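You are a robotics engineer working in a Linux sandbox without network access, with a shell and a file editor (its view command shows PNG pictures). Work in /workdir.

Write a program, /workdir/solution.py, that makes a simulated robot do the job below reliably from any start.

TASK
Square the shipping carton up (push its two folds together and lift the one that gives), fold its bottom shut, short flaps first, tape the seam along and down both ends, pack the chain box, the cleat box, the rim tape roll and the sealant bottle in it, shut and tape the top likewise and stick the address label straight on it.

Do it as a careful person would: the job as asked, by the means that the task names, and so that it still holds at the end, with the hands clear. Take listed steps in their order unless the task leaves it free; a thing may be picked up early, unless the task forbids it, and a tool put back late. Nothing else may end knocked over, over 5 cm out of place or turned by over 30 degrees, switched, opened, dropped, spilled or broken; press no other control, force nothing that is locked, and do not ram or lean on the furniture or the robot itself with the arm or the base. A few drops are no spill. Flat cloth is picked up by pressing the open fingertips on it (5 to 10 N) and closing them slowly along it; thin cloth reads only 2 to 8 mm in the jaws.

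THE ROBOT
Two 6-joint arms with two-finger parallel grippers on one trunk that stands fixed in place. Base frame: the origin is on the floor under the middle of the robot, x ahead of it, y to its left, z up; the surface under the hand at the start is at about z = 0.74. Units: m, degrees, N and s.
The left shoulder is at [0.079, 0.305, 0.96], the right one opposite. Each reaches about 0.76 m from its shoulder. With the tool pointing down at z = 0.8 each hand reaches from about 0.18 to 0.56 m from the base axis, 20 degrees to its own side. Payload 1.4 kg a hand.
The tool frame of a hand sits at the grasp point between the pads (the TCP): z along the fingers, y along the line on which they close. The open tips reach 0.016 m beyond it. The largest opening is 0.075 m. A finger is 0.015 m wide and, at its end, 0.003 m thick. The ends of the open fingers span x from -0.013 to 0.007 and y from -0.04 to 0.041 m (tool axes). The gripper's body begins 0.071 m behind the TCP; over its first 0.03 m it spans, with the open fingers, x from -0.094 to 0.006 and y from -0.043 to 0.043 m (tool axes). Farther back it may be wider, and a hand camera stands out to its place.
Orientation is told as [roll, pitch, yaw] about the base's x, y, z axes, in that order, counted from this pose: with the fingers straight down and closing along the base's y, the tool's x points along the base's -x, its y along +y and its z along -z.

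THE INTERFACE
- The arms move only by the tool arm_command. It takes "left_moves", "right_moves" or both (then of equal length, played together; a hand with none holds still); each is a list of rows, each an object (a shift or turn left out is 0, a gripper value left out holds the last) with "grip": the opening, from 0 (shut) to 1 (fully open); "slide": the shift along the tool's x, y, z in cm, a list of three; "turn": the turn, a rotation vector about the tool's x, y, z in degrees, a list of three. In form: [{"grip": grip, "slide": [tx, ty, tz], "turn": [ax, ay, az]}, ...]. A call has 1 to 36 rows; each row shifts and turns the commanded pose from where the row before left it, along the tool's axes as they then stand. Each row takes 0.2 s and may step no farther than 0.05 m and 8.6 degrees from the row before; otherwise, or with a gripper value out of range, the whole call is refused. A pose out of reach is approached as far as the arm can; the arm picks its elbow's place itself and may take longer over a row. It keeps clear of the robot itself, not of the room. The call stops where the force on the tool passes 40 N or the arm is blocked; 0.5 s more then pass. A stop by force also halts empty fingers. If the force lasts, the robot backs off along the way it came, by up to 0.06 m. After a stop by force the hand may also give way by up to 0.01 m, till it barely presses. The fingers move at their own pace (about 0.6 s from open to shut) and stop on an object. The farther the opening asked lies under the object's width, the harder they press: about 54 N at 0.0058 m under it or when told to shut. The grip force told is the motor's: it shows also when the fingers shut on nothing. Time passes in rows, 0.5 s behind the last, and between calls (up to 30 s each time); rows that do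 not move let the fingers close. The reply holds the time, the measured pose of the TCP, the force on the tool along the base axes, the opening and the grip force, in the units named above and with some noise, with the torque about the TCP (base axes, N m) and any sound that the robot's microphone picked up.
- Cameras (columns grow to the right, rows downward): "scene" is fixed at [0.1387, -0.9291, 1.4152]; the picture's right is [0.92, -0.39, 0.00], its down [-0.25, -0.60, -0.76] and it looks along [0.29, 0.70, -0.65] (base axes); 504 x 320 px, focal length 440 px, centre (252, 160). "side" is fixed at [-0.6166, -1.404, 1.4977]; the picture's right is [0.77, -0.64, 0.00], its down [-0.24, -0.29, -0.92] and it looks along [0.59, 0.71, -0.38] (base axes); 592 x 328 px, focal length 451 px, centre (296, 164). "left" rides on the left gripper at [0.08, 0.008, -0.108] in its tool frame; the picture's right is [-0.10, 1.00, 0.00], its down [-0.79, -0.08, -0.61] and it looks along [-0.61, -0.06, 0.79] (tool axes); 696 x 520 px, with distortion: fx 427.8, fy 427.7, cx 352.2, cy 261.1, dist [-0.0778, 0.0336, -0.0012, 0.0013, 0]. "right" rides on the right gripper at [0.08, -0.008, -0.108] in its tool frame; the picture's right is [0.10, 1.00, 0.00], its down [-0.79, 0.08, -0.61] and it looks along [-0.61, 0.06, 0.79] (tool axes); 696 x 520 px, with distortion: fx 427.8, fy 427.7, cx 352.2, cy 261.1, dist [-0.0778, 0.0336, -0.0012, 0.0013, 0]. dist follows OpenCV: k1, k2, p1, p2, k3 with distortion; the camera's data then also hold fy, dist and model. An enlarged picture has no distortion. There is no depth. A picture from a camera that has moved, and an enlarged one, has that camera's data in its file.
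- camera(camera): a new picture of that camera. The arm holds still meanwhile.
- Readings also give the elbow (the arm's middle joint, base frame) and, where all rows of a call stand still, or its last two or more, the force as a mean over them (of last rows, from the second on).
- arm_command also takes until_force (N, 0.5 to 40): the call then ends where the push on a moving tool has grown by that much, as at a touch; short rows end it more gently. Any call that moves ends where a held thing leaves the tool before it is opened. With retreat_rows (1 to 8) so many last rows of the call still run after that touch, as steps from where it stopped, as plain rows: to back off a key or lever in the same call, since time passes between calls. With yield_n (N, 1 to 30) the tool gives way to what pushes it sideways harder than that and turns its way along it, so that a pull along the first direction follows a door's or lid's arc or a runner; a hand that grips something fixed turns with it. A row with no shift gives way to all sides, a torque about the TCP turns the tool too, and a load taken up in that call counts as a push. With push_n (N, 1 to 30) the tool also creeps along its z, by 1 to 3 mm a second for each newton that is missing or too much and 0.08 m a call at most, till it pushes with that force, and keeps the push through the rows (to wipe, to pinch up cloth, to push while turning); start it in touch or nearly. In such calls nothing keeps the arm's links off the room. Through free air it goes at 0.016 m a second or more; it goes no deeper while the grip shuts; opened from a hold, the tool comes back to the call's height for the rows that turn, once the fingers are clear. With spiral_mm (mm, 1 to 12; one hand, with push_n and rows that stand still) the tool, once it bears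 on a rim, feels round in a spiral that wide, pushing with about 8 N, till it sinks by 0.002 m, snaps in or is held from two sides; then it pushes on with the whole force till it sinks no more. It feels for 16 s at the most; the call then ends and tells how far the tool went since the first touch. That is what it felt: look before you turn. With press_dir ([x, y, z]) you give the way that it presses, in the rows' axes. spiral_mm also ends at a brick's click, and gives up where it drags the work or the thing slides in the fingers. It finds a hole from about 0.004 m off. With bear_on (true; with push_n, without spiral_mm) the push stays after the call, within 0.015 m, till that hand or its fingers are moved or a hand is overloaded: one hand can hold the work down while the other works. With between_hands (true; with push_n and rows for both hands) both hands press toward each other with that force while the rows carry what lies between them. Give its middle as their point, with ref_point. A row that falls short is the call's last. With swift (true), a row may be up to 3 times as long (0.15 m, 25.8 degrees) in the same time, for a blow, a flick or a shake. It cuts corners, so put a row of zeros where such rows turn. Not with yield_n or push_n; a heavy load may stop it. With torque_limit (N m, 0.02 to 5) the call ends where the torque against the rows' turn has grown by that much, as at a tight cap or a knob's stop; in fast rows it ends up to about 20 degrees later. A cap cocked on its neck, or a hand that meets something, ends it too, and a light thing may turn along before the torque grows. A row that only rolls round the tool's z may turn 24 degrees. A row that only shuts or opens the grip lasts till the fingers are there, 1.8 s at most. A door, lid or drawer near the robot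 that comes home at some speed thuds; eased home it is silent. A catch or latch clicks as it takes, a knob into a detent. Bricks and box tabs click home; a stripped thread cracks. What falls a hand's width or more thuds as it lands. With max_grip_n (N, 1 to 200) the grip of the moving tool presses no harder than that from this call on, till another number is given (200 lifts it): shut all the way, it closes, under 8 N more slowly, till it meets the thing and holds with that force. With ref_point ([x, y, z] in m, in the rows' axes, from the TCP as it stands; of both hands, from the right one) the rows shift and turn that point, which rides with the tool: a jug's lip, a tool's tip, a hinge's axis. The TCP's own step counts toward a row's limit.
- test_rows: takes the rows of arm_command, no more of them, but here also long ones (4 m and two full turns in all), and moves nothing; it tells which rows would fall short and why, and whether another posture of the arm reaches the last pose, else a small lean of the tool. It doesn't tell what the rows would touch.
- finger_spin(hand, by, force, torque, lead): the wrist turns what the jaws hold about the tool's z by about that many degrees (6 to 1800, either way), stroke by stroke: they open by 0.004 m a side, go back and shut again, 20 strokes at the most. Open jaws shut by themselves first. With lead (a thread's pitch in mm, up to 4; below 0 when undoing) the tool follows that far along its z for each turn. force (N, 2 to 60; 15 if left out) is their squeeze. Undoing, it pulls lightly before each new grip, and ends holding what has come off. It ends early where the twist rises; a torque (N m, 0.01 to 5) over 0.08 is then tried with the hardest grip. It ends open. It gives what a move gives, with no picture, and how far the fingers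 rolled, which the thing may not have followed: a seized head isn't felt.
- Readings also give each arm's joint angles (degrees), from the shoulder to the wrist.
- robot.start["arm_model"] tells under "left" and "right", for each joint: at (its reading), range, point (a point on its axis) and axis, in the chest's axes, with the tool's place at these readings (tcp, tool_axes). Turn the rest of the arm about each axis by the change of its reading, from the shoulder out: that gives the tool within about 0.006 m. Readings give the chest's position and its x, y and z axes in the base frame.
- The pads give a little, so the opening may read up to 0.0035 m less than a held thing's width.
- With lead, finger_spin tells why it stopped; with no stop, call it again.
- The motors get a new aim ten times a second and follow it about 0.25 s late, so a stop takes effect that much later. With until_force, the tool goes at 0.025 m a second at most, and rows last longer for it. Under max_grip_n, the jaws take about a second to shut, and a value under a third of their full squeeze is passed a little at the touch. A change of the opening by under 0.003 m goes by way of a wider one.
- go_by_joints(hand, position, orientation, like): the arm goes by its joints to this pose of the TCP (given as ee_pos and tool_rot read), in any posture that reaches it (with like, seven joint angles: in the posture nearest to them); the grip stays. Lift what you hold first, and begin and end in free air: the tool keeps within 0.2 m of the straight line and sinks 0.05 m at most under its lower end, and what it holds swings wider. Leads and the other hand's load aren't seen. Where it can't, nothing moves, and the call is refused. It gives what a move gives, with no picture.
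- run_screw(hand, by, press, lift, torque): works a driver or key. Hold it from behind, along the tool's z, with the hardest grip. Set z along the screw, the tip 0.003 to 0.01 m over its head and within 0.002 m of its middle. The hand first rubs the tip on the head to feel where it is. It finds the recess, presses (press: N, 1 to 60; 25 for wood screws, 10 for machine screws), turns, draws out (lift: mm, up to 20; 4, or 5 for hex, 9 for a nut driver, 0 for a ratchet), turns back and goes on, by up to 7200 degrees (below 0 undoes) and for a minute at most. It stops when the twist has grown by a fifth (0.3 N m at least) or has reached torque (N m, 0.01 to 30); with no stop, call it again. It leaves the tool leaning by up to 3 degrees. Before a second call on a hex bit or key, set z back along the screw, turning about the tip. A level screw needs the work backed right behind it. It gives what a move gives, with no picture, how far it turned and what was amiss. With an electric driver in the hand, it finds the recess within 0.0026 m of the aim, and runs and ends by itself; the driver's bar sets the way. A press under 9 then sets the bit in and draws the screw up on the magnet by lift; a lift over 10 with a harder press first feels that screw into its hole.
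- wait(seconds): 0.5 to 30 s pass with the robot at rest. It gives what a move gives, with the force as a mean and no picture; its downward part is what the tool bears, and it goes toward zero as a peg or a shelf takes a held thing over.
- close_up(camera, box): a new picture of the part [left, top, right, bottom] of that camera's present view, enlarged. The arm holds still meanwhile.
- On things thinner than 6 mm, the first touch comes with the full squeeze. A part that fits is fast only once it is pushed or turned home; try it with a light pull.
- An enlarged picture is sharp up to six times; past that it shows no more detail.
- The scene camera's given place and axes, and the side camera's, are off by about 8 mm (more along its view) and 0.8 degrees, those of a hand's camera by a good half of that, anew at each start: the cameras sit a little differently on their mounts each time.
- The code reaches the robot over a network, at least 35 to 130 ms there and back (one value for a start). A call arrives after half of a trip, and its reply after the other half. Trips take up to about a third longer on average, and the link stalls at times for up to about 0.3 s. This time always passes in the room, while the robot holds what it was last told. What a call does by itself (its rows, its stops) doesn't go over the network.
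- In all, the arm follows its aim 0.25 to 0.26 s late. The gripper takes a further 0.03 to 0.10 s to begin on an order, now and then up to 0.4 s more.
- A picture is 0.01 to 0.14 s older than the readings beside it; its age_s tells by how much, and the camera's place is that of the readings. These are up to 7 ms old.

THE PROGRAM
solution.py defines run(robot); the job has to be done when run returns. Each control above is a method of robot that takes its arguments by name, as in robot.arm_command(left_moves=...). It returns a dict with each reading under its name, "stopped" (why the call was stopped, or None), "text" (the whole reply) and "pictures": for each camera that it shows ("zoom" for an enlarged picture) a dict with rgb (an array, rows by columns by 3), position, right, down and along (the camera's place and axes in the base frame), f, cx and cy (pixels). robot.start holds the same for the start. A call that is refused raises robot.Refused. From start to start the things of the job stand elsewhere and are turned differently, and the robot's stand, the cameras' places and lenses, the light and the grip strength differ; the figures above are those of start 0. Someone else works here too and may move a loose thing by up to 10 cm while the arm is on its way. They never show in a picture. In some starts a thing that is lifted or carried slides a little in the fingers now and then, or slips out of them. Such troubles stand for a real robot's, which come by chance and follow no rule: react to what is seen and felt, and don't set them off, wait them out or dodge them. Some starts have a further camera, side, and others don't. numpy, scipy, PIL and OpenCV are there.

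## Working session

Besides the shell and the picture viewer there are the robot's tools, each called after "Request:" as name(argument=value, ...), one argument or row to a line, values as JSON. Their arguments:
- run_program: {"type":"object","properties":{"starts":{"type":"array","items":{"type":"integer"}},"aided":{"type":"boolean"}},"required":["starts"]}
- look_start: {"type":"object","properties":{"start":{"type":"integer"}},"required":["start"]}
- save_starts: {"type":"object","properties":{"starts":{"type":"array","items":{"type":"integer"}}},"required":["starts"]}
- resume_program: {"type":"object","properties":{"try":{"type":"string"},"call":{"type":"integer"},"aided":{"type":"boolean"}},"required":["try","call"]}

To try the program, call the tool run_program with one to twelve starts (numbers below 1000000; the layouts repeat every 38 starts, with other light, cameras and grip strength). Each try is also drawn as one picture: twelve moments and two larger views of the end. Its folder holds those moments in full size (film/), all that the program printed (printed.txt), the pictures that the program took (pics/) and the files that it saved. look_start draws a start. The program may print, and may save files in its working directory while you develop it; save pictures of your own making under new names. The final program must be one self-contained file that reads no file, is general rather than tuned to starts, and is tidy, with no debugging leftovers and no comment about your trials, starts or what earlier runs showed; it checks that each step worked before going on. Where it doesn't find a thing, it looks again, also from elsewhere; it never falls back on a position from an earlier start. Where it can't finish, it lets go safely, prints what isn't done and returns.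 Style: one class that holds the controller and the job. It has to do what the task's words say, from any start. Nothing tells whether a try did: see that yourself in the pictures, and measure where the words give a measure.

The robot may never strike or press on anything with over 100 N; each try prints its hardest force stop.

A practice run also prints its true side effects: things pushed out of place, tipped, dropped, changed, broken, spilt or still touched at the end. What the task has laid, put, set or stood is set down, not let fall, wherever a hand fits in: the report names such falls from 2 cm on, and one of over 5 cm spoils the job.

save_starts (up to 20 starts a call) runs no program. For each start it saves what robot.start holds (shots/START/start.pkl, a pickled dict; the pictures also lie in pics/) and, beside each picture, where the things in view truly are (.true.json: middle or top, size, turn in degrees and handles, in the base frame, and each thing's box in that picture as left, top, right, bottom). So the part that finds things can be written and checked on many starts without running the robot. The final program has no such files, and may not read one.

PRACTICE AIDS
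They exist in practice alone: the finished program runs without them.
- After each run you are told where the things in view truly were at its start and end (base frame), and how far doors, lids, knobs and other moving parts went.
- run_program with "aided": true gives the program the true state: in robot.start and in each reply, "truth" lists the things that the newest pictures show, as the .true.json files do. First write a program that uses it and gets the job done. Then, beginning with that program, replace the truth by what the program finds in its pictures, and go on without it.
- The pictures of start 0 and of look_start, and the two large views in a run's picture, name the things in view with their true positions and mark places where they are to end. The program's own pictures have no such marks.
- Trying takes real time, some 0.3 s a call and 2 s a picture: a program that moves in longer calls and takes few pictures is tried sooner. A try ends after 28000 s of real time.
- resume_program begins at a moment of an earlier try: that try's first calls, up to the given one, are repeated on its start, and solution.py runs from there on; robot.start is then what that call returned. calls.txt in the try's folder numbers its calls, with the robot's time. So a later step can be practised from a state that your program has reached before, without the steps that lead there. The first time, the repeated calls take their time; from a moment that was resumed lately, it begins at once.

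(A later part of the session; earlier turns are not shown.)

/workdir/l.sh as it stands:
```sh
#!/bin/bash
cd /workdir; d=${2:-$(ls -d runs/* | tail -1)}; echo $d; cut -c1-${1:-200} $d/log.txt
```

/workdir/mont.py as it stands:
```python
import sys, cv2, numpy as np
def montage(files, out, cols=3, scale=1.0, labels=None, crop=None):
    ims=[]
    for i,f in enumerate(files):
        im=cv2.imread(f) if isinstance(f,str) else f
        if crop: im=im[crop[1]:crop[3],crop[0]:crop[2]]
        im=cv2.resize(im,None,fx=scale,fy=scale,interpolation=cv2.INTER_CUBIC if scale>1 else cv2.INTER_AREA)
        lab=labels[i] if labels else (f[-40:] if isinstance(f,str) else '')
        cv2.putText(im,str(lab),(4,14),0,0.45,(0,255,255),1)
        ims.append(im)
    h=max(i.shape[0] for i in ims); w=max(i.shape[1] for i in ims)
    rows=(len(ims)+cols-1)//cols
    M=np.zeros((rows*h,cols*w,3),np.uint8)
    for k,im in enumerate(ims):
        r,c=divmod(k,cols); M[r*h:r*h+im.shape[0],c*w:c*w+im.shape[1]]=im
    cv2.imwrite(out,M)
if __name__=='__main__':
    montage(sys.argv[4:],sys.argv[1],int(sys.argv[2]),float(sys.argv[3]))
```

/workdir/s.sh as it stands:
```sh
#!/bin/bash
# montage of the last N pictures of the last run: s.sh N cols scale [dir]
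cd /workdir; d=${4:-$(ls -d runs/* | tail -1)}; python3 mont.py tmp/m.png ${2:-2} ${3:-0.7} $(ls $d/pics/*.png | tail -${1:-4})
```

Request:
resume_program(
  try="048_start37",
  call=139,
  aided=true,
)

```text
start 37: the program ran to its end; ended at 268 s after 10 calls; force stops 0; side effects: pk gun is still touched; picture: runs/049_start37/film.png
truly, at the start (base frame, m): shipping carton middle [0.515, -0.165, 0.742], turned -90.0 degrees; chain box middle [0.539, 0.225, 0.754], turned -13.0 degrees; shipping carton inside top [0.468, -0.165, 0.818], turned -90.0 degrees; cleat box middle [0.376, 0.013, 0.753], turned -174.0 degrees; rim tape roll middle [0.598, -0.029, 0.753], turned -8.0 degrees; sealant bottle middle [0.329, 0.147, 0.777], turned -115.0 degrees; address label middle [0.59, 0.11, 0.815], turned -90.0 degrees; shipping carton front bottom flap middle [0.424, -0.165, 0.742], turned to 0.0 degrees (shut 90.0, open 0.0); shipping carton left bottom flap middle [0.428, -0.135, 0.748], turned to 0.0 degrees (shut 90.0, open 0.0); shipping carton back bottom flap middle [0.424, -0.315, 0.751], turned to 0.0 degrees (shut 90.0, open 0.0); shipping carton right bottom flap middle [0.428, -0.345, 0.744], turned to -0.0 degrees (shut 90.0, open 0.0); shipping carton left wall middle [0.515, -0.135, 0.748], turned to 2.0 degrees (shut 90.0, open 0.0); shipping carton back wall middle [0.515, -0.315, 0.751], turned to 178.0 degrees (shut 90.0, open 0.0); shipping carton right wall middle [0.515, -0.345, 0.744], turned to 2.0 degrees (shut 90.0, open 0.0); pad pin middle [0.465, 0.348, 0.766], turned 14.0 degrees; shipping carton left top flap middle [0.602, -0.135, 0.748], turned to 0.0 degrees (shut 90.0, open 0.0)
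truly, at the end (base frame, m): shipping carton middle [0.358, -0.23, 0.869], turned -44.0 degrees; chain box middle [0.539, 0.225, 0.754], turned -13.0 degrees; shipping carton inside top [0.412, -0.175, 0.916], turned -44.0 degrees; cleat box middle [0.376, 0.013, 0.753], turned -174.0 degrees; rim tape roll middle [0.6, 0.01, 0.753], turned -5.0 degrees; sealant bottle middle [0.329, 0.147, 0.777], turned -115.0 degrees; address label middle [0.59, 0.11, 0.815], turned -90.0 degrees; red tape gun middle [0.491, -0.554, 0.927], turned 26.0 degrees; shipping carton left wall middle [0.338, -0.102, 0.869], turned to 87.4 degrees (shut 90.0, open 0.0); shipping carton left bottom flap middle [0.364, -0.13, 0.917], turned to 91.2 degrees (shut 90.0, open 0.0); shipping carton left top flap middle [0.338, -0.103, 0.782], turned to 0.8 degrees (shut 90.0, open 0.0); shipping carton front bottom flap middle [0.385, -0.203, 0.922], turned to 90.3 degrees (shut 90.0, open 0.0); shipping carton back bottom flap middle [0.443, -0.152, 0.922], turned to 90.3 degrees (shut 90.0, open 0.0); shipping carton back wall middle [0.47, -0.124, 0.869], turned to 92.6 degrees (shut 90.0, open 0.0); shipping carton front top flap middle [0.359, -0.229, 0.778], turned to 1.2 degrees (shut 90.0, open 0.0); shipping carton back top flap middle [0.469, -0.125, 0.778], turned to 1.5 degrees (shut 90.0, open 0.0)
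truly, parts that move: shipping carton front bottom flap turns from 90 (shut) to 0 (open) degrees: 0 at the start, 0 to 90.3 on the way, 90.3 at the end; shipping carton left bottom flap turns from 90 (shut) to 0 (open) degrees: 0 at the start, 0 to 91.3 on the way, 91.2 at the end; shipping carton back bottom flap turns from 90 (shut) to 0 (open) degrees: 0 at the start, 0 to 90.3 on the way, 90.3 at the end; shipping carton right bottom flap turns from 90 (shut) to 0 (open) degrees: -0 at the start, -0 to 90.2 on the way, 90 at the end; shipping carton left wall turns from 90 (shut) to 0 (open) degrees: 2 at the start, 2 to 87.4 on the way, 87.4 at the end; shipping carton back wall turns from 90 (shut) to 0 (open) degrees: 178 at the start, 92.6 to 178 on the way, 92.6 at the end; shipping carton right wall turns from 90 (shut) to 0 (open) degrees: 2 at the start, 2 to 87.4 on the way, 87.4 at the end; shipping carton left top flap turns from 90 (shut) to 0 (open) degrees: 0 at the start, 0 to 0.8 on the way, 0.8 at the end
```

```bash
cd /workdir && ./l.sh 250 && ./s.sh 4 2 1.1
```

```text
runs/049_start37
resumed 246.8 246.9
(np.float64(59.10227558187279), -50, 65, 150)
```

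View /workdir/tmp/m.png

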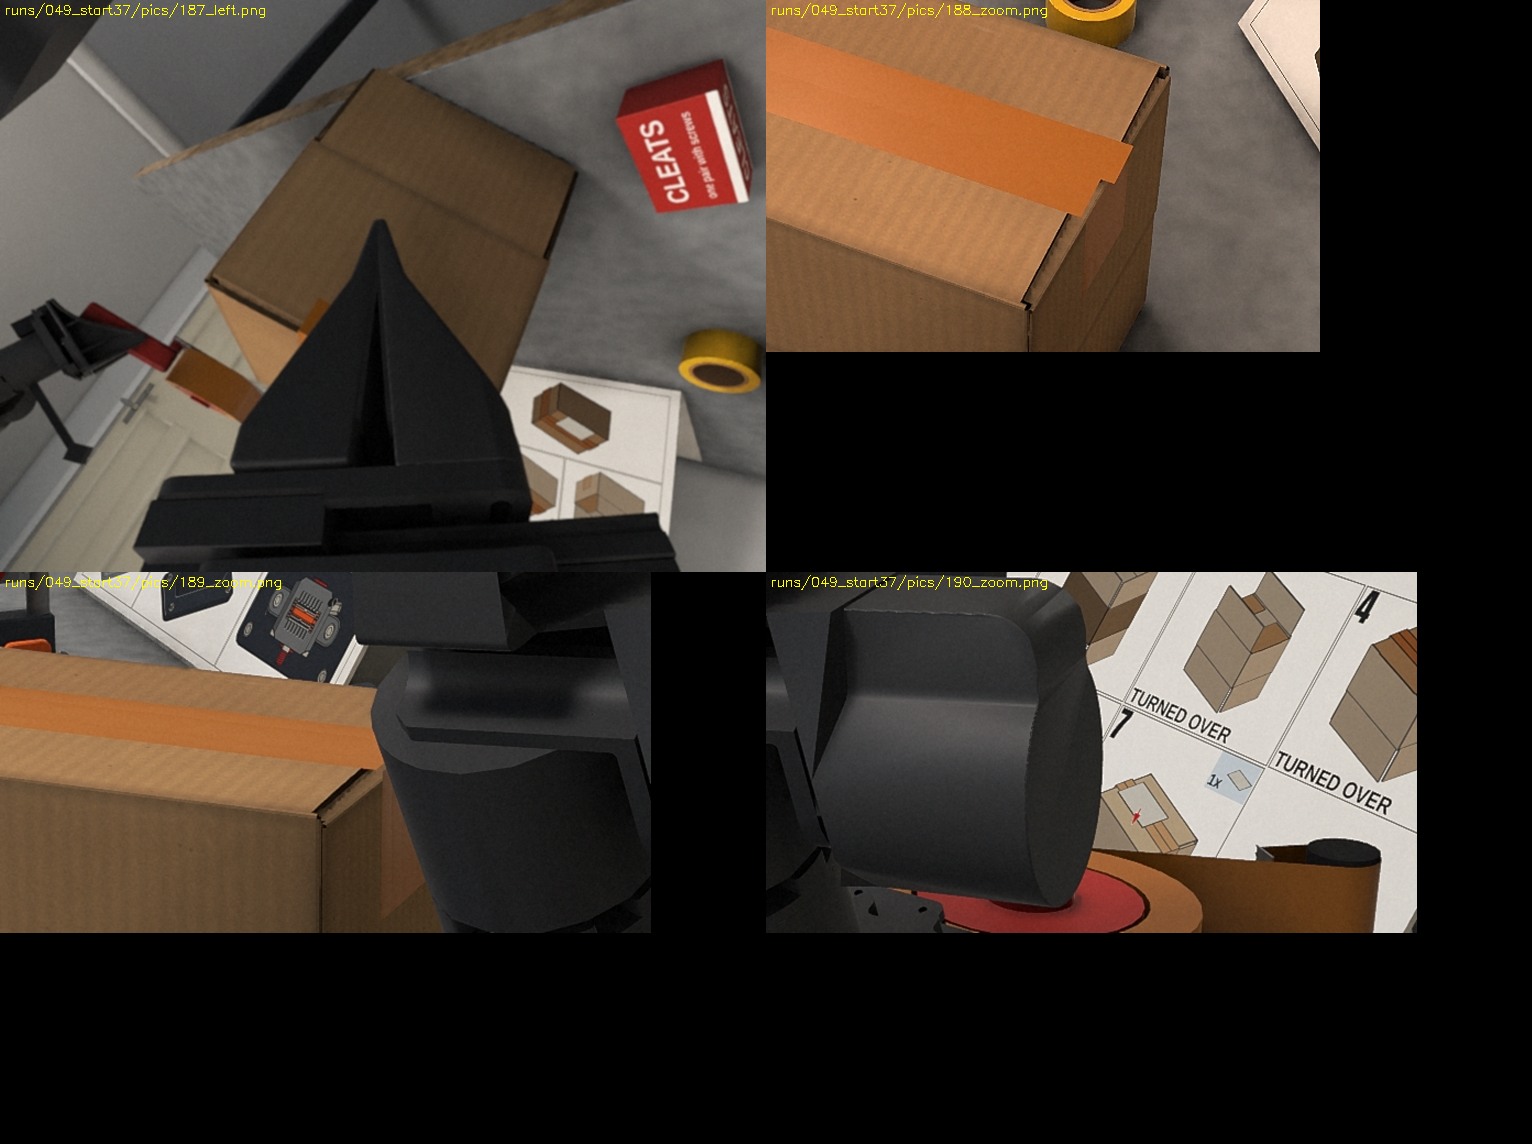

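```bash
cd /workdir; ls
```

```text
__pycache__
dev.py
geo.py
job.py
kin.py
l.sh
last.sh
lib.py
lib2.py
mont.py
pics
runs
s.sh
shots
show.sh
solution.py
start0
study1.py
study2.py
study3.py
study4.py
tmp
vis.py
```

```bash
cd /workdir; cat job.py
```

```text
"""Erects a shipping carton, tapes its bottom, packs it, tapes its top and labels it."""
import numpy as np
from scipy.spatial.transform import Rotation

X, Y, Z = np.eye(3)
HANDS = ('left', 'right')
SIDE = {'left': 1, 'right': -1}
NONE = np.zeros(3)

# Arm: link lengths, joint ranges and joint stiffness (N m per radian).
UPPER, FORE, WRIST, PALM, ASIDE, CRANK = 0.264, 0.2521, 0.074, 0.1663, 0.044, 13.77
LOW = np.array([-148., -88, 2, -88, 2, -118])
HIGH = np.array([173., 118, 175, 88, 178, 118])
STIFFNESS = np.array([80., 80, 80, 10, 10, 10])
TRAIL = 13.5
DOWN = np.diag([-1., 1, -1])
TIP = np.array([-0.003, 0, 0.016])

# Carton: half length and half width between the walls' middles, wall height, flap length.
LONG, SHORT, WALL, FLAP, BOARD = 0.105, 0.0765, 0.106, 0.075, 0.003
TABLE = 0.74
SPOT, SEAM = np.array([0.41, -0.15, TABLE]), 135

# How the hands lean (see tool, told from the seam) while they fold the flaps, by the flaps' angle.
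SHORT_LEANS = {'left': {0: (-40, 0, 0), 100: (-48, 0, 0), 150: (-24, -2, 0)},
               'right': {0: (12, 33, 136), 100: (22, 18, 136), 135: (26, 16, 148), 150: (20, 15, 152)}}
LONG_LEANS = {'left': {0: (-46, -26, -26), 90: (-42, -22, -26)}, 'right': {0: (5, 48, 130), 90: (5, 47, 145)}}

# Tape gun, in its own axes (x from the handle to the roller, z up as it lies): where it is held, its roller and its bulk.
GUN_GRASP, ROLLER, ROLLER_RADIUS = np.array([-0.07, -0.017, 0]), np.array([0.1415, -0.051, 0]), 0.012
GUN_HOLD = Rotation.from_euler('xy', [180, -25], degrees=True).as_matrix()
GUN_BALLS = np.array([[-0.14, -0.017, 0, 0.02], [-0.11, -0.017, 0, 0.02], [-0.04, -0.017, 0, 0.02], [0.036, 0.009, 0, 0.058],
                      [0.1, -0.025, 0, 0.03], [0.1415, -0.051, -0.016, 0.015], [0.1415, -0.051, 0.016, 0.015]])


def unit(v):
    return np.asarray(v, float) / np.linalg.norm(v)


def sin(degrees):
    return np.sin(np.radians(degrees))


def cos(degrees):
    return np.cos(np.radians(degrees))


def heading(azimuth):
    return np.array([cos(azimuth), sin(azimuth), 0.])


def azimuth(v):
    return np.degrees(np.arctan2(v[1], v[0]))


def wrap(angle, period=360):
    return (angle + period / 2) % period - period / 2


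def cross(a, b):
    return np.array([a[1] * b[2] - a[2] * b[1], a[2] * b[0] - a[0] * b[2], a[0] * b[1] - a[1] * b[0]])


def turn(axis, degrees):
    return Rotation.from_rotvec(unit(axis) * np.radians(degrees)).as_matrix()


def turn_between(a, b):
    """Rotation vector, in degrees and in the axes of a, that takes frame a to frame b."""
    return Rotation.from_matrix(a.T @ b).as_rotvec(degrees=True)


def frame(z, x):
    z = unit(z)
    x = unit(x - z * np.dot(x, z))
    return np.column_stack([x, cross(z, x), z])


def tool(bearing, along, across, camera):
    """Tool axes: the fingers lean along a bearing and to the right of it; the camera's side is turned from it."""
    lean = heading(bearing) * along + heading(bearing - 90) * across
    return Rotation.from_rotvec(cross(lean, Z), degrees=True).as_matrix() @ frame(-Z, heading(bearing + camera))


def blend(table, key):
    """The row of a table {key: values} at this key, interpolated."""
    return [np.interp(key, list(table), column) for column in zip(*table.values())]


def forward(hand, q):
    """Joint points, joint axes, TCP and tool axes for six joint angles."""
    side = SIDE[hand]
    out = heading(-side * q[0])
    across = np.array([-out[1], out[0], 0])
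    upper, fore, wrist = (out * sin(a) + Z * cos(a) for a in (q[1], q[1] + q[2] - CRANK, q[1] + q[2] + q[3]))
    base = np.array([0.06, 0.3 * side, 0.96])
    shoulder = base + 0.02 * out
    elbow = shoulder + UPPER * upper
    pitch = elbow + FORE * fore
    yaw = pitch + WRIST * wrist
    axis = cross(across, wrist)
    z = wrist * sin(q[4]) - side * across * cos(q[4])
    x = axis * cos(q[5]) - side * cross(z, axis) * sin(q[5])
    return (np.array([base, shoulder, elbow, pitch, yaw, yaw]),
            np.array([-side * Z, across, across, across, -side * axis, -side * z]),
            yaw + PALM * z + ASIDE * x, np.column_stack([x, cross(z, x), z]))


def inverse(hand, tcp, axes):
    """Joint angles for a pose of the TCP, and how many degrees they keep from their limits."""
    side = SIDE[hand]
    x, z = axes[:, 0], axes[:, 2]
    yaw = tcp - ASIDE * x - PALM * z - [0.06, 0.3 * side, 0.96]
    out = unit([yaw[0], yaw[1], 0])
    across = np.array([-out[1], out[0], 0])
    wrist = unit(z - across * (z @ across))
    pitch = yaw - WRIST * wrist
    ahead, up = pitch @ out - 0.02, pitch[2]
    span = np.hypot(ahead, up)
    bend = np.arccos(np.clip((span ** 2 - UPPER ** 2 - FORE ** 2) / (2 * UPPER * FORE), -1, 1))
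    lean = np.degrees(np.arctan2(ahead, up) - np.arctan2(FORE * np.sin(bend), UPPER + FORE * np.cos(bend)))
    elbow = np.degrees(bend) + CRANK
    axis = cross(across, wrist)
    q = np.array([-side * azimuth(out), lean, elbow, wrap(azimuth([wrist[2], wrist @ out]) - lean - elbow),
                  90 + side * np.degrees(np.arcsin(z @ across)), -side * azimuth([axis @ x, cross(axis, x) @ z])])
    stretch = np.degrees(bend) - 15 - 1000 * max(span - UPPER - FORE, 0)
    return q, min((q - LOW).min(), (HIGH - q).min(), stretch)


def hand_balls(opening):
    """Balls (x, y, z, radius in tool axes) that fill the gripper; the first 24 are the fingers."""
    balls = []
    for s in (1, -1):
        y = s * opening / 2
        balls += [np.linspace([0.001, y + s * 0.005, -0.004, 0.004], [-0.006, y + s * 0.012, -0.065, 0.012], 5),
                  np.linspace([-0.03, y + s * 0.005, 0, 0.004], [-0.088, y + s * 0.012, -0.055, 0.012], 6),
                  [[-0.04, y + s * 0.012, -0.05, 0.012]]]
    balls += [np.linspace([-0.012, y, -0.075, 0.016], [-0.083, y, -0.075, 0.016], 4) for y in (-0.03, 0, 0.03)]
    balls += [np.linspace([-0.046, 0, -0.11, 0.031], [-0.046, 0, -0.18, 0.031], 3), [[-0.085, 0, -0.098, 0.016]],
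              np.linspace([0, 0, -0.124, 0.007], [0.06, 0, -0.124, 0.007], 4), [[0.085, 0, -0.121, 0.02]]]
    return np.vstack(balls)


def arm_balls(hand, q, held):
    """The balls of the hand (held, in tool axes), the wrist and the forearm in the base frame."""
    points, joint_axes, tcp, axes = forward(hand, q)
    motor = points[4] + np.outer([0.04, 0.068], SIDE[hand] * joint_axes[4])
    return np.vstack([np.c_[tcp + held[:, :3] @ axes.T, held[:, 3]], np.c_[motor, [0.035] * 2],
                      np.c_[np.linspace(points[3], points[2], 6), [0.045] * 6]])


def box_gaps(balls, boxes):
    """How far each ball is from the nearest of the boxes (centres, axes, half sizes)."""
    centres, axes, halves = boxes
    out = np.abs((balls[None, :, :3] - centres[:, None]) @ axes) - halves[:, None]
    return (np.linalg.norm(np.maximum(out, 0), axis=2) + np.minimum(out.max(2), 0)).min(0) - balls[:, 3]


def ball_gap(a, b):
    return (np.linalg.norm(a[:, None, :3] - b[None, :, :3], axis=2) - a[:, 3:] - b[:, 3]).min()


Trouble = RuntimeError


class Packer:
    """The controller of both arms and the steps of the job."""

    def __init__(self, robot):
        self.robot = robot
        self.reading = robot.start
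        self.errors = {hand: np.zeros(15) for hand in HANDS}
        self.point = {hand: TIP for hand in HANDS}
        self.load = {hand: (0, NONE) for hand in HANDS}
        self.cargo = {hand: np.zeros((0, 4)) for hand in HANDS}
        self.things = {}
        self.carton = None
        self.flaps = {}
        self.random = np.random.default_rng(0)
        self.sent = {hand: self.read_pose(hand) for hand in HANDS}
        self.goal = {hand: (*self.pose(hand), NONE) for hand in HANDS}

    # ---- arms ----

    def call(self, control, **arguments):
        reply = getattr(self.robot, control)(**arguments)
        if 'left_ee_pos' in reply:
            self.reading = reply
        return reply

    def read_pose(self, hand):
        turned = Rotation.from_euler('xyz', self.reading[hand + '_tool_rot'], degrees=True)
        return np.array(self.reading[hand + '_ee_pos']), turned.as_matrix() @ DOWN

    def opening(self, hand):
        return self.reading[hand + '_grip_width']

    def joints(self, hand):
        return inverse(hand, *self.read_pose(hand))[0] + self.errors[hand][:6]

    def place(self, hand, q):
        """Working point and tool axes at these joint angles."""
        _, _, tcp, axes = forward(hand, q)
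        return tcp + self.errors[hand][12:] / 1000 + axes @ self.point[hand], axes

    def pose(self, hand):
        return self.place(hand, self.joints(hand))

    def solve(self, hand, point, axes):
        return inverse(hand, point - axes @ self.point[hand] - self.errors[hand][12:] / 1000, axes)

    def work_with(self, hand, point):
        """Makes another point, given in tool axes, the one that poses refer to."""
        at, axes, force = self.goal[hand]
        self.goal[hand] = (at + axes @ (point - self.point[hand]), axes, force)
        self.point[hand] = point

    def levers(self, hand, q):
        """Joint torques per newton at the working point, and those that bear the load."""
        points, joint_axes, tcp, axes = forward(hand, q)
        weight, centre = self.load[hand]
        return (np.cross(joint_axes, tcp + axes @ self.point[hand] - points),
                np.cross(joint_axes, tcp + axes @ centre - points)[:, 2] * weight)

    def aim(self, hand, point, axes, force):
        """The pose to command so that the soft joints hold the hand here, pressing with force."""
        q, _ = self.solve(hand, point, axes)
        levers, bearing = self.levers(hand, q)
        q = q - self.errors[hand][:6] + np.clip(np.degrees((levers @ force + bearing) / STIFFNESS), -TRAIL, TRAIL)
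        return forward(hand, np.clip(q, LOW + 1, HIGH - 1))[2:]

    def felt(self, hand):
        """The force with which the hand presses, from how far its joints trail the command."""
        q = self.joints(hand)
        levers, bearing = self.levers(hand, q)
        trail = inverse(hand, *self.sent[hand])[0] + self.errors[hand][:6] - q
        trust = 1 / np.array([0.4, 0.6, 0.6, 0.12, 0.08, 0.05])
        return np.linalg.lstsq(levers * trust[:, None], (np.radians(trail) * STIFFNESS - bearing) * trust, rcond=None)[0]

    @staticmethod
    def between(starts, ends, step, swing):
        """Cuts the ways of the hands from one pose and force to the next into equally many pieces."""
        turns = {hand: turn_between(starts[hand][1], ends[hand][1]) for hand in ends}
        count = max(max(np.linalg.norm(ends[hand][0] - starts[hand][0]) / step, np.linalg.norm(turns[hand]) / swing,
                        np.linalg.norm(ends[hand][2] - starts[hand][2]) / 3) for hand in ends)
        count = max(int(np.ceil(count - 1e-6)), 1)
        return [{hand: (starts[hand][0] * (1 - a) + ends[hand][0] * a,
                        starts[hand][1] @ Rotation.from_rotvec(turns[hand] * a, degrees=True).as_matrix(),
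                        starts[hand][2] * (1 - a) + ends[hand][2] * a) for hand in ends}
                for a in np.arange(1, count + 1) / count]

    def move(self, ways, step=0.03, swing=7, grip=None, **options):
        """Plays lists of (point, axes, force) for one or both hands; tells whether nothing stopped it."""
        rows = {hand: [] for hand in ways}
        for stage in zip(*ways.values()):
            ends = {hand: (np.asarray(s[0], float), s[1], np.asarray(s[2], float) if len(s) > 2 else NONE)
                    for hand, s in zip(ways, stage)}
            for piece in self.between(self.goal, ends, step, swing):
                self.goal.update(piece)
                aims = {hand: (*self.aim(hand, *piece[hand]), NONE) for hand in ways}
                for row in self.between({hand: (*self.sent[hand], NONE) for hand in ways}, aims, 0.049, 8.5):
                    for hand, (tcp, axes, _) in row.items():
                        before, before_axes = self.sent[hand]
                        rows[hand].append({'slide': (before_axes.T @ (tcp - before) * 100).tolist(),
                                           'turn': turn_between(before_axes, axes).tolist()})
                        self.sent[hand] = tcp, axes
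        for hand, opening in (grip or {}).items():
            rows[hand][0]['grip'] = opening
        for first in range(0, max(map(len, rows.values())), 36):
            moves = {hand + '_moves': rows[hand][first:first + 36] for hand in ways}
            if self.call('arm_command', **moves, **options)['stopped']:
                self.recover(ways)
                return False
        return True

    def recover(self, hands):
        """After a stop, works out from the motors' effort where the hands are now commanded to be."""
        self.call('wait', seconds=1)
        for hand in hands:
            q = inverse(hand, *self.read_pose(hand))[0]
            points, joint_axes, tcp, _ = forward(hand, q)
            effort = (np.cross(joint_axes, tcp - points) @ self.reading[hand + '_wrist_force']
                      + joint_axes @ self.reading[hand + '_ft_torque'])
            self.sent[hand] = forward(hand, q - np.degrees(effort / STIFFNESS))[2:]
            self.goal[hand] = (*self.pose(hand), self.felt(hand))

    def go(self, hand, point, axes=None, force=NONE, **options):
        return self.move({hand: [(point, self.goal[hand][1] if axes is None else axes, force)]}, **options)

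    def shift(self, hand, by, **options):
        return self.go(hand, self.goal[hand][0] + by, **options)

    def lag(self, hand, way):
        """How far the hand lags behind its goal along this way, and the force that would make up for it."""
        lag = (self.goal[hand][0] - self.pose(hand)[0]) @ way
        return lag, lag / np.sum((self.levers(hand, self.joints(hand))[0] @ way) ** 2 / STIFFNESS)

    def grip(self, hand, opening, **options):
        self.call('arm_command', **{hand + '_moves': [{'grip': opening}]}, **options)

    def obstacles(self):
        boxes = [(np.array([0.6, 0, TABLE - 0.05]), np.eye(3), np.array([0.45, 1.5, 0.05])), *self.things.values()]
        if self.carton:
            centre, seam, top = self.carton
            for long in (False, True):
                for hand in HANDS:
                    hinge, out = self.hinge(hand, long)
                    width, angle = LONG if long else SHORT, self.flaps[hand, long]
                    along = Z * cos(angle) - out * sin(angle)
                    boxes.append((hinge - Z * (top - TABLE) / 2, frame(Z, out), np.array([BOARD, width, (top - TABLE) / 2])))
                    boxes.append((hinge + along * FLAP / 2, frame(along, out + Z), np.array([BOARD, width, FLAP / 2])))
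        return [np.array(part) for part in zip(*boxes)]

    def body(self, hand, opening=None):
        return np.vstack([hand_balls(self.opening(hand) if opening is None else opening), self.cargo[hand]])

    def balls(self, hand, q, body):
        return arm_balls(hand, q, body) + np.r_[self.errors[hand][12:] / 1000, 0]

    def route(self, hand, end, opening):
        """Joint angles along a way from the hand's goal to the joint angles end that keeps clear of everything."""
        def room(q):
            balls = self.balls(hand, q, body)
            return min(box_gaps(balls, boxes).min(), ball_gap(balls, other)), balls[0, :3]

        def clear(way, wanted):
            for q in way[self.random.permutation(len(way))]:
                gap, at = room(q)
                if gap < min(wanted, *(g - 0.002 + 0.25 * np.linalg.norm(at - p) for g, p in ends)):
                    return False
            return True

        def through(knots):
            return np.vstack([np.linspace(a, b, 2 + int(np.abs((b - a) * reach).max() / 1.5))[1:] for a, b in zip(knots, knots[1:])])

        partner = HANDS[hand == 'left']
        body, boxes, reach = self.body(hand, opening), self.obstacles(), np.array([1, 1, 0.8, 0.5, 0.4, 0.2])
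        other = self.balls(partner, self.solve(partner, *self.goal[partner][:2])[0], self.body(partner))
        start = self.solve(hand, *self.goal[hand][:2])[0]
        ends = [room(start), room(end)]
        for wanted in (0.03, 0.015, 0.005):
            best, shortest = None, np.inf
            for attempt in range(1500):
                stops = [[], [0.5], [0.1, 0.9], [0.05, 0.5, 0.95]][attempt and 1 + attempt % 3]
                spread = min(0.03 * attempt + 2, 25) / reach
                knots = [start, *(np.clip(start + (end - start) * a + self.random.normal(0, spread * min(a, 1 - a) ** 0.5),
                                          LOW + [8, 8, 30, 8, 12, 8], HIGH - [8, 8, 8, 8, 12, 8]) for a in stops), end]
                length = np.linalg.norm(np.diff(knots, axis=0) * reach, axis=1).sum()
                if length < shortest and clear(through(knots), wanted):
                    best, shortest, found = through(knots), length, attempt
                if best is not None and (found == 0 or attempt > found + 150):
                    break
            if best is not None:
                return best
        raise Trouble(f'the {hand} arm finds no clear way')

    def travel(self, hand, point, axes, grip=None):
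        """Goes through free air to this pose."""
        end, margin = self.solve(hand, np.asarray(point, float), axes)
        if margin < -3:
            raise Trouble(f'the {hand} arm cannot reach far enough')
        way = self.route(hand, end, None if grip is None else max(grip * 0.075, self.opening(hand)))
        return self.move({hand: [self.place(hand, q) for q in way[::-2][::-1]]}, step=0.045, swing=8,
                         grip=None if grip is None else {hand: grip})

    # ---- the carton ----

    def stand_up(self, hinge, bearing):
        """Pinches the upper flap of the lying carton (its hinge, and the way from there into the carton) and stands it on the spot."""
        def pinch(bearing, pitch):
            return frame(heading(bearing) * cos(pitch) - Z * sin(pitch), heading(bearing - 90))

        def over(foot, bearing, tilt, pitch):
            at = foot + heading(bearing) * (width * sin(tilt) - length * cos(tilt)) + Z * (length * sin(tilt) + width * cos(tilt))
            return at - pinch(bearing, pitch)[:, 2] * 0.048, pinch(bearing, pitch)

        length, width = WALL + FLAP, 2 * SHORT
        self.work_with('right', NONE)
        axes = pinch(bearing, 30)
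        at = hinge - heading(bearing) * 0.05
        self.travel('right', at - axes[:, 2] * 0.07, axes, grip=0.8)
        self.go('right', at, step=0.012)
        self.grip('right', 0)
        start = hinge + heading(bearing) * length - Z * width
        end, last = SPOT - heading(SEAM - 90) * SHORT, SEAM - 90
        way = [over(start + (end - start) * a + Z * lift, bearing + (last - bearing) * b, tilt, pitch)
               for a, b, lift, tilt, pitch in ((0.05, 0, 0, 15, 33), (0.25, 0.1, 0.01, 30, 42), (0.6, 0.5, 0.015, 42, 53),
                                               (1, 1, 0.012, 52, 63), (1, 1, 0, 62, 68), (1, 1, 0, 78, 74), (1, 1, 0, 90, 80))]
        self.move({'right': way}, step=0.015, swing=4)
        self.grip('right', 0.45)
        self.shift('right', -self.goal['right'][1][:, 2] * 0.055)
        self.work_with('right', TIP)

    def hinge(self, hand, long):
        """Middle of the hinge of this hand's long or short flap, and the way outwards there."""
        centre, seam, top = self.carton
        out = heading(seam - 90 * long) * SIDE[hand]
        return np.r_[centre[:2], top - 0.004 * (not long)] + out * (SHORT if long else LONG), out

    def on_flap(self, hand, long, angle, force=0., away=0.004, radius=0.057):
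        """Pose and force of a fingertip on the outside of this hand's long or short flap."""
        seam = self.carton[1]
        hinge, out = self.hinge(hand, long)
        along, normal = Z * cos(angle) - out * sin(angle), out * cos(angle) + Z * sin(angle)
        aside = heading(seam - 90) * 0.005 * (not long)
        return (hinge + aside + along * radius + normal * away,
                tool(seam, *blend((LONG_LEANS if long else SHORT_LEANS)[hand], angle)), -normal * force)

    def fold(self, long, hands, last):
        """Folds flaps step by step, pushing as hard as they need. A hand without a flap backs the wall across from it."""
        extra = dict.fromkeys(hands, 0)
        for angle in (0, 10, 20, 29, *np.linspace(40, last, last // 14)):
            usual = (6.5 if long else 4.7) * min(angle / 22, 1)
            for _ in range(6):
                ways = {hand: [self.on_flap(hand, long, angle, usual + extra[hand])] for hand in hands}
                for backer in set(HANDS) - set(hands):
                    out = self.hinge(backer, long)[1]
                    ways[backer] = [self.on_flap(backer, long, 0, ways[hands[0]][0][2] @ out, radius=-0.012)]
                self.move(ways, step=0.008)
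                self.angles('BW')
                lags = []
                for hand in hands:
                    lag, missing = self.lag(hand, self.on_flap(hand, long, angle, 1)[2])
                    extra[hand] = np.clip(extra[hand] + missing, -min(usual, 2), 7 * (angle > 0))
                    lags.append(lag)
                if max(lags) < 0.005 or angle == 0:
                    break
            else:
                raise Trouble('a flap does not give')
        self.call('wait', seconds=9)
        rest = 0.6 * last
        self.move({hand: [*(self.on_flap(hand, long, rest + (last - rest) * a, usual * a) for a in (0.75, 0.5, 0.25, 0)),
                          self.on_flap(hand, long, rest - 8, away=0.014)] for hand in hands}, step=0.012)
        self.flaps.update({(hand, long): rest for hand in hands})
        for backer in set(HANDS) - set(hands):
            self.go(backer, *self.on_flap(backer, long, 0, away=0.03, radius=0)[:2])

    # ---- the tape gun ----

    def take_gun(self, centre, yaw):
        lying = turn(Z, yaw)
        at, axes = centre + lying @ GUN_GRASP, turn(Z, yaw + 16) @ GUN_HOLD
        self.work_with('right', NONE)
        self.travel('right', at - axes[:, 2] * 0.08, axes, grip=1)
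        self.go('right', at, step=0.01)
        self.grip('right', 0)
        self.load['right'] = 4.5, (X * 0.02 - GUN_GRASP) @ GUN_HOLD
        self.cargo['right'] = np.c_[(GUN_BALLS[:, :3] - GUN_GRASP) @ GUN_HOLD, GUN_BALLS[:, 3]]
        self.work_with('right', (ROLLER - GUN_GRASP) @ GUN_HOLD)
        self.shift('right', Z * 0.12, step=0.015)

    def gun_at(self, along, up, tilt, force=NONE):
        """Pose of the roller over the seam, from the middle of the carton's top; the handle leads by tilt."""
        centre, seam, top = self.carton
        way = heading(seam)
        x, y = -Z * cos(tilt) - way * sin(tilt), Z * sin(tilt) - way * cos(tilt)
        return np.r_[centre[:2], top + up] + way * along, np.column_stack([x, y, cross(x, y)]) @ GUN_HOLD, force
```

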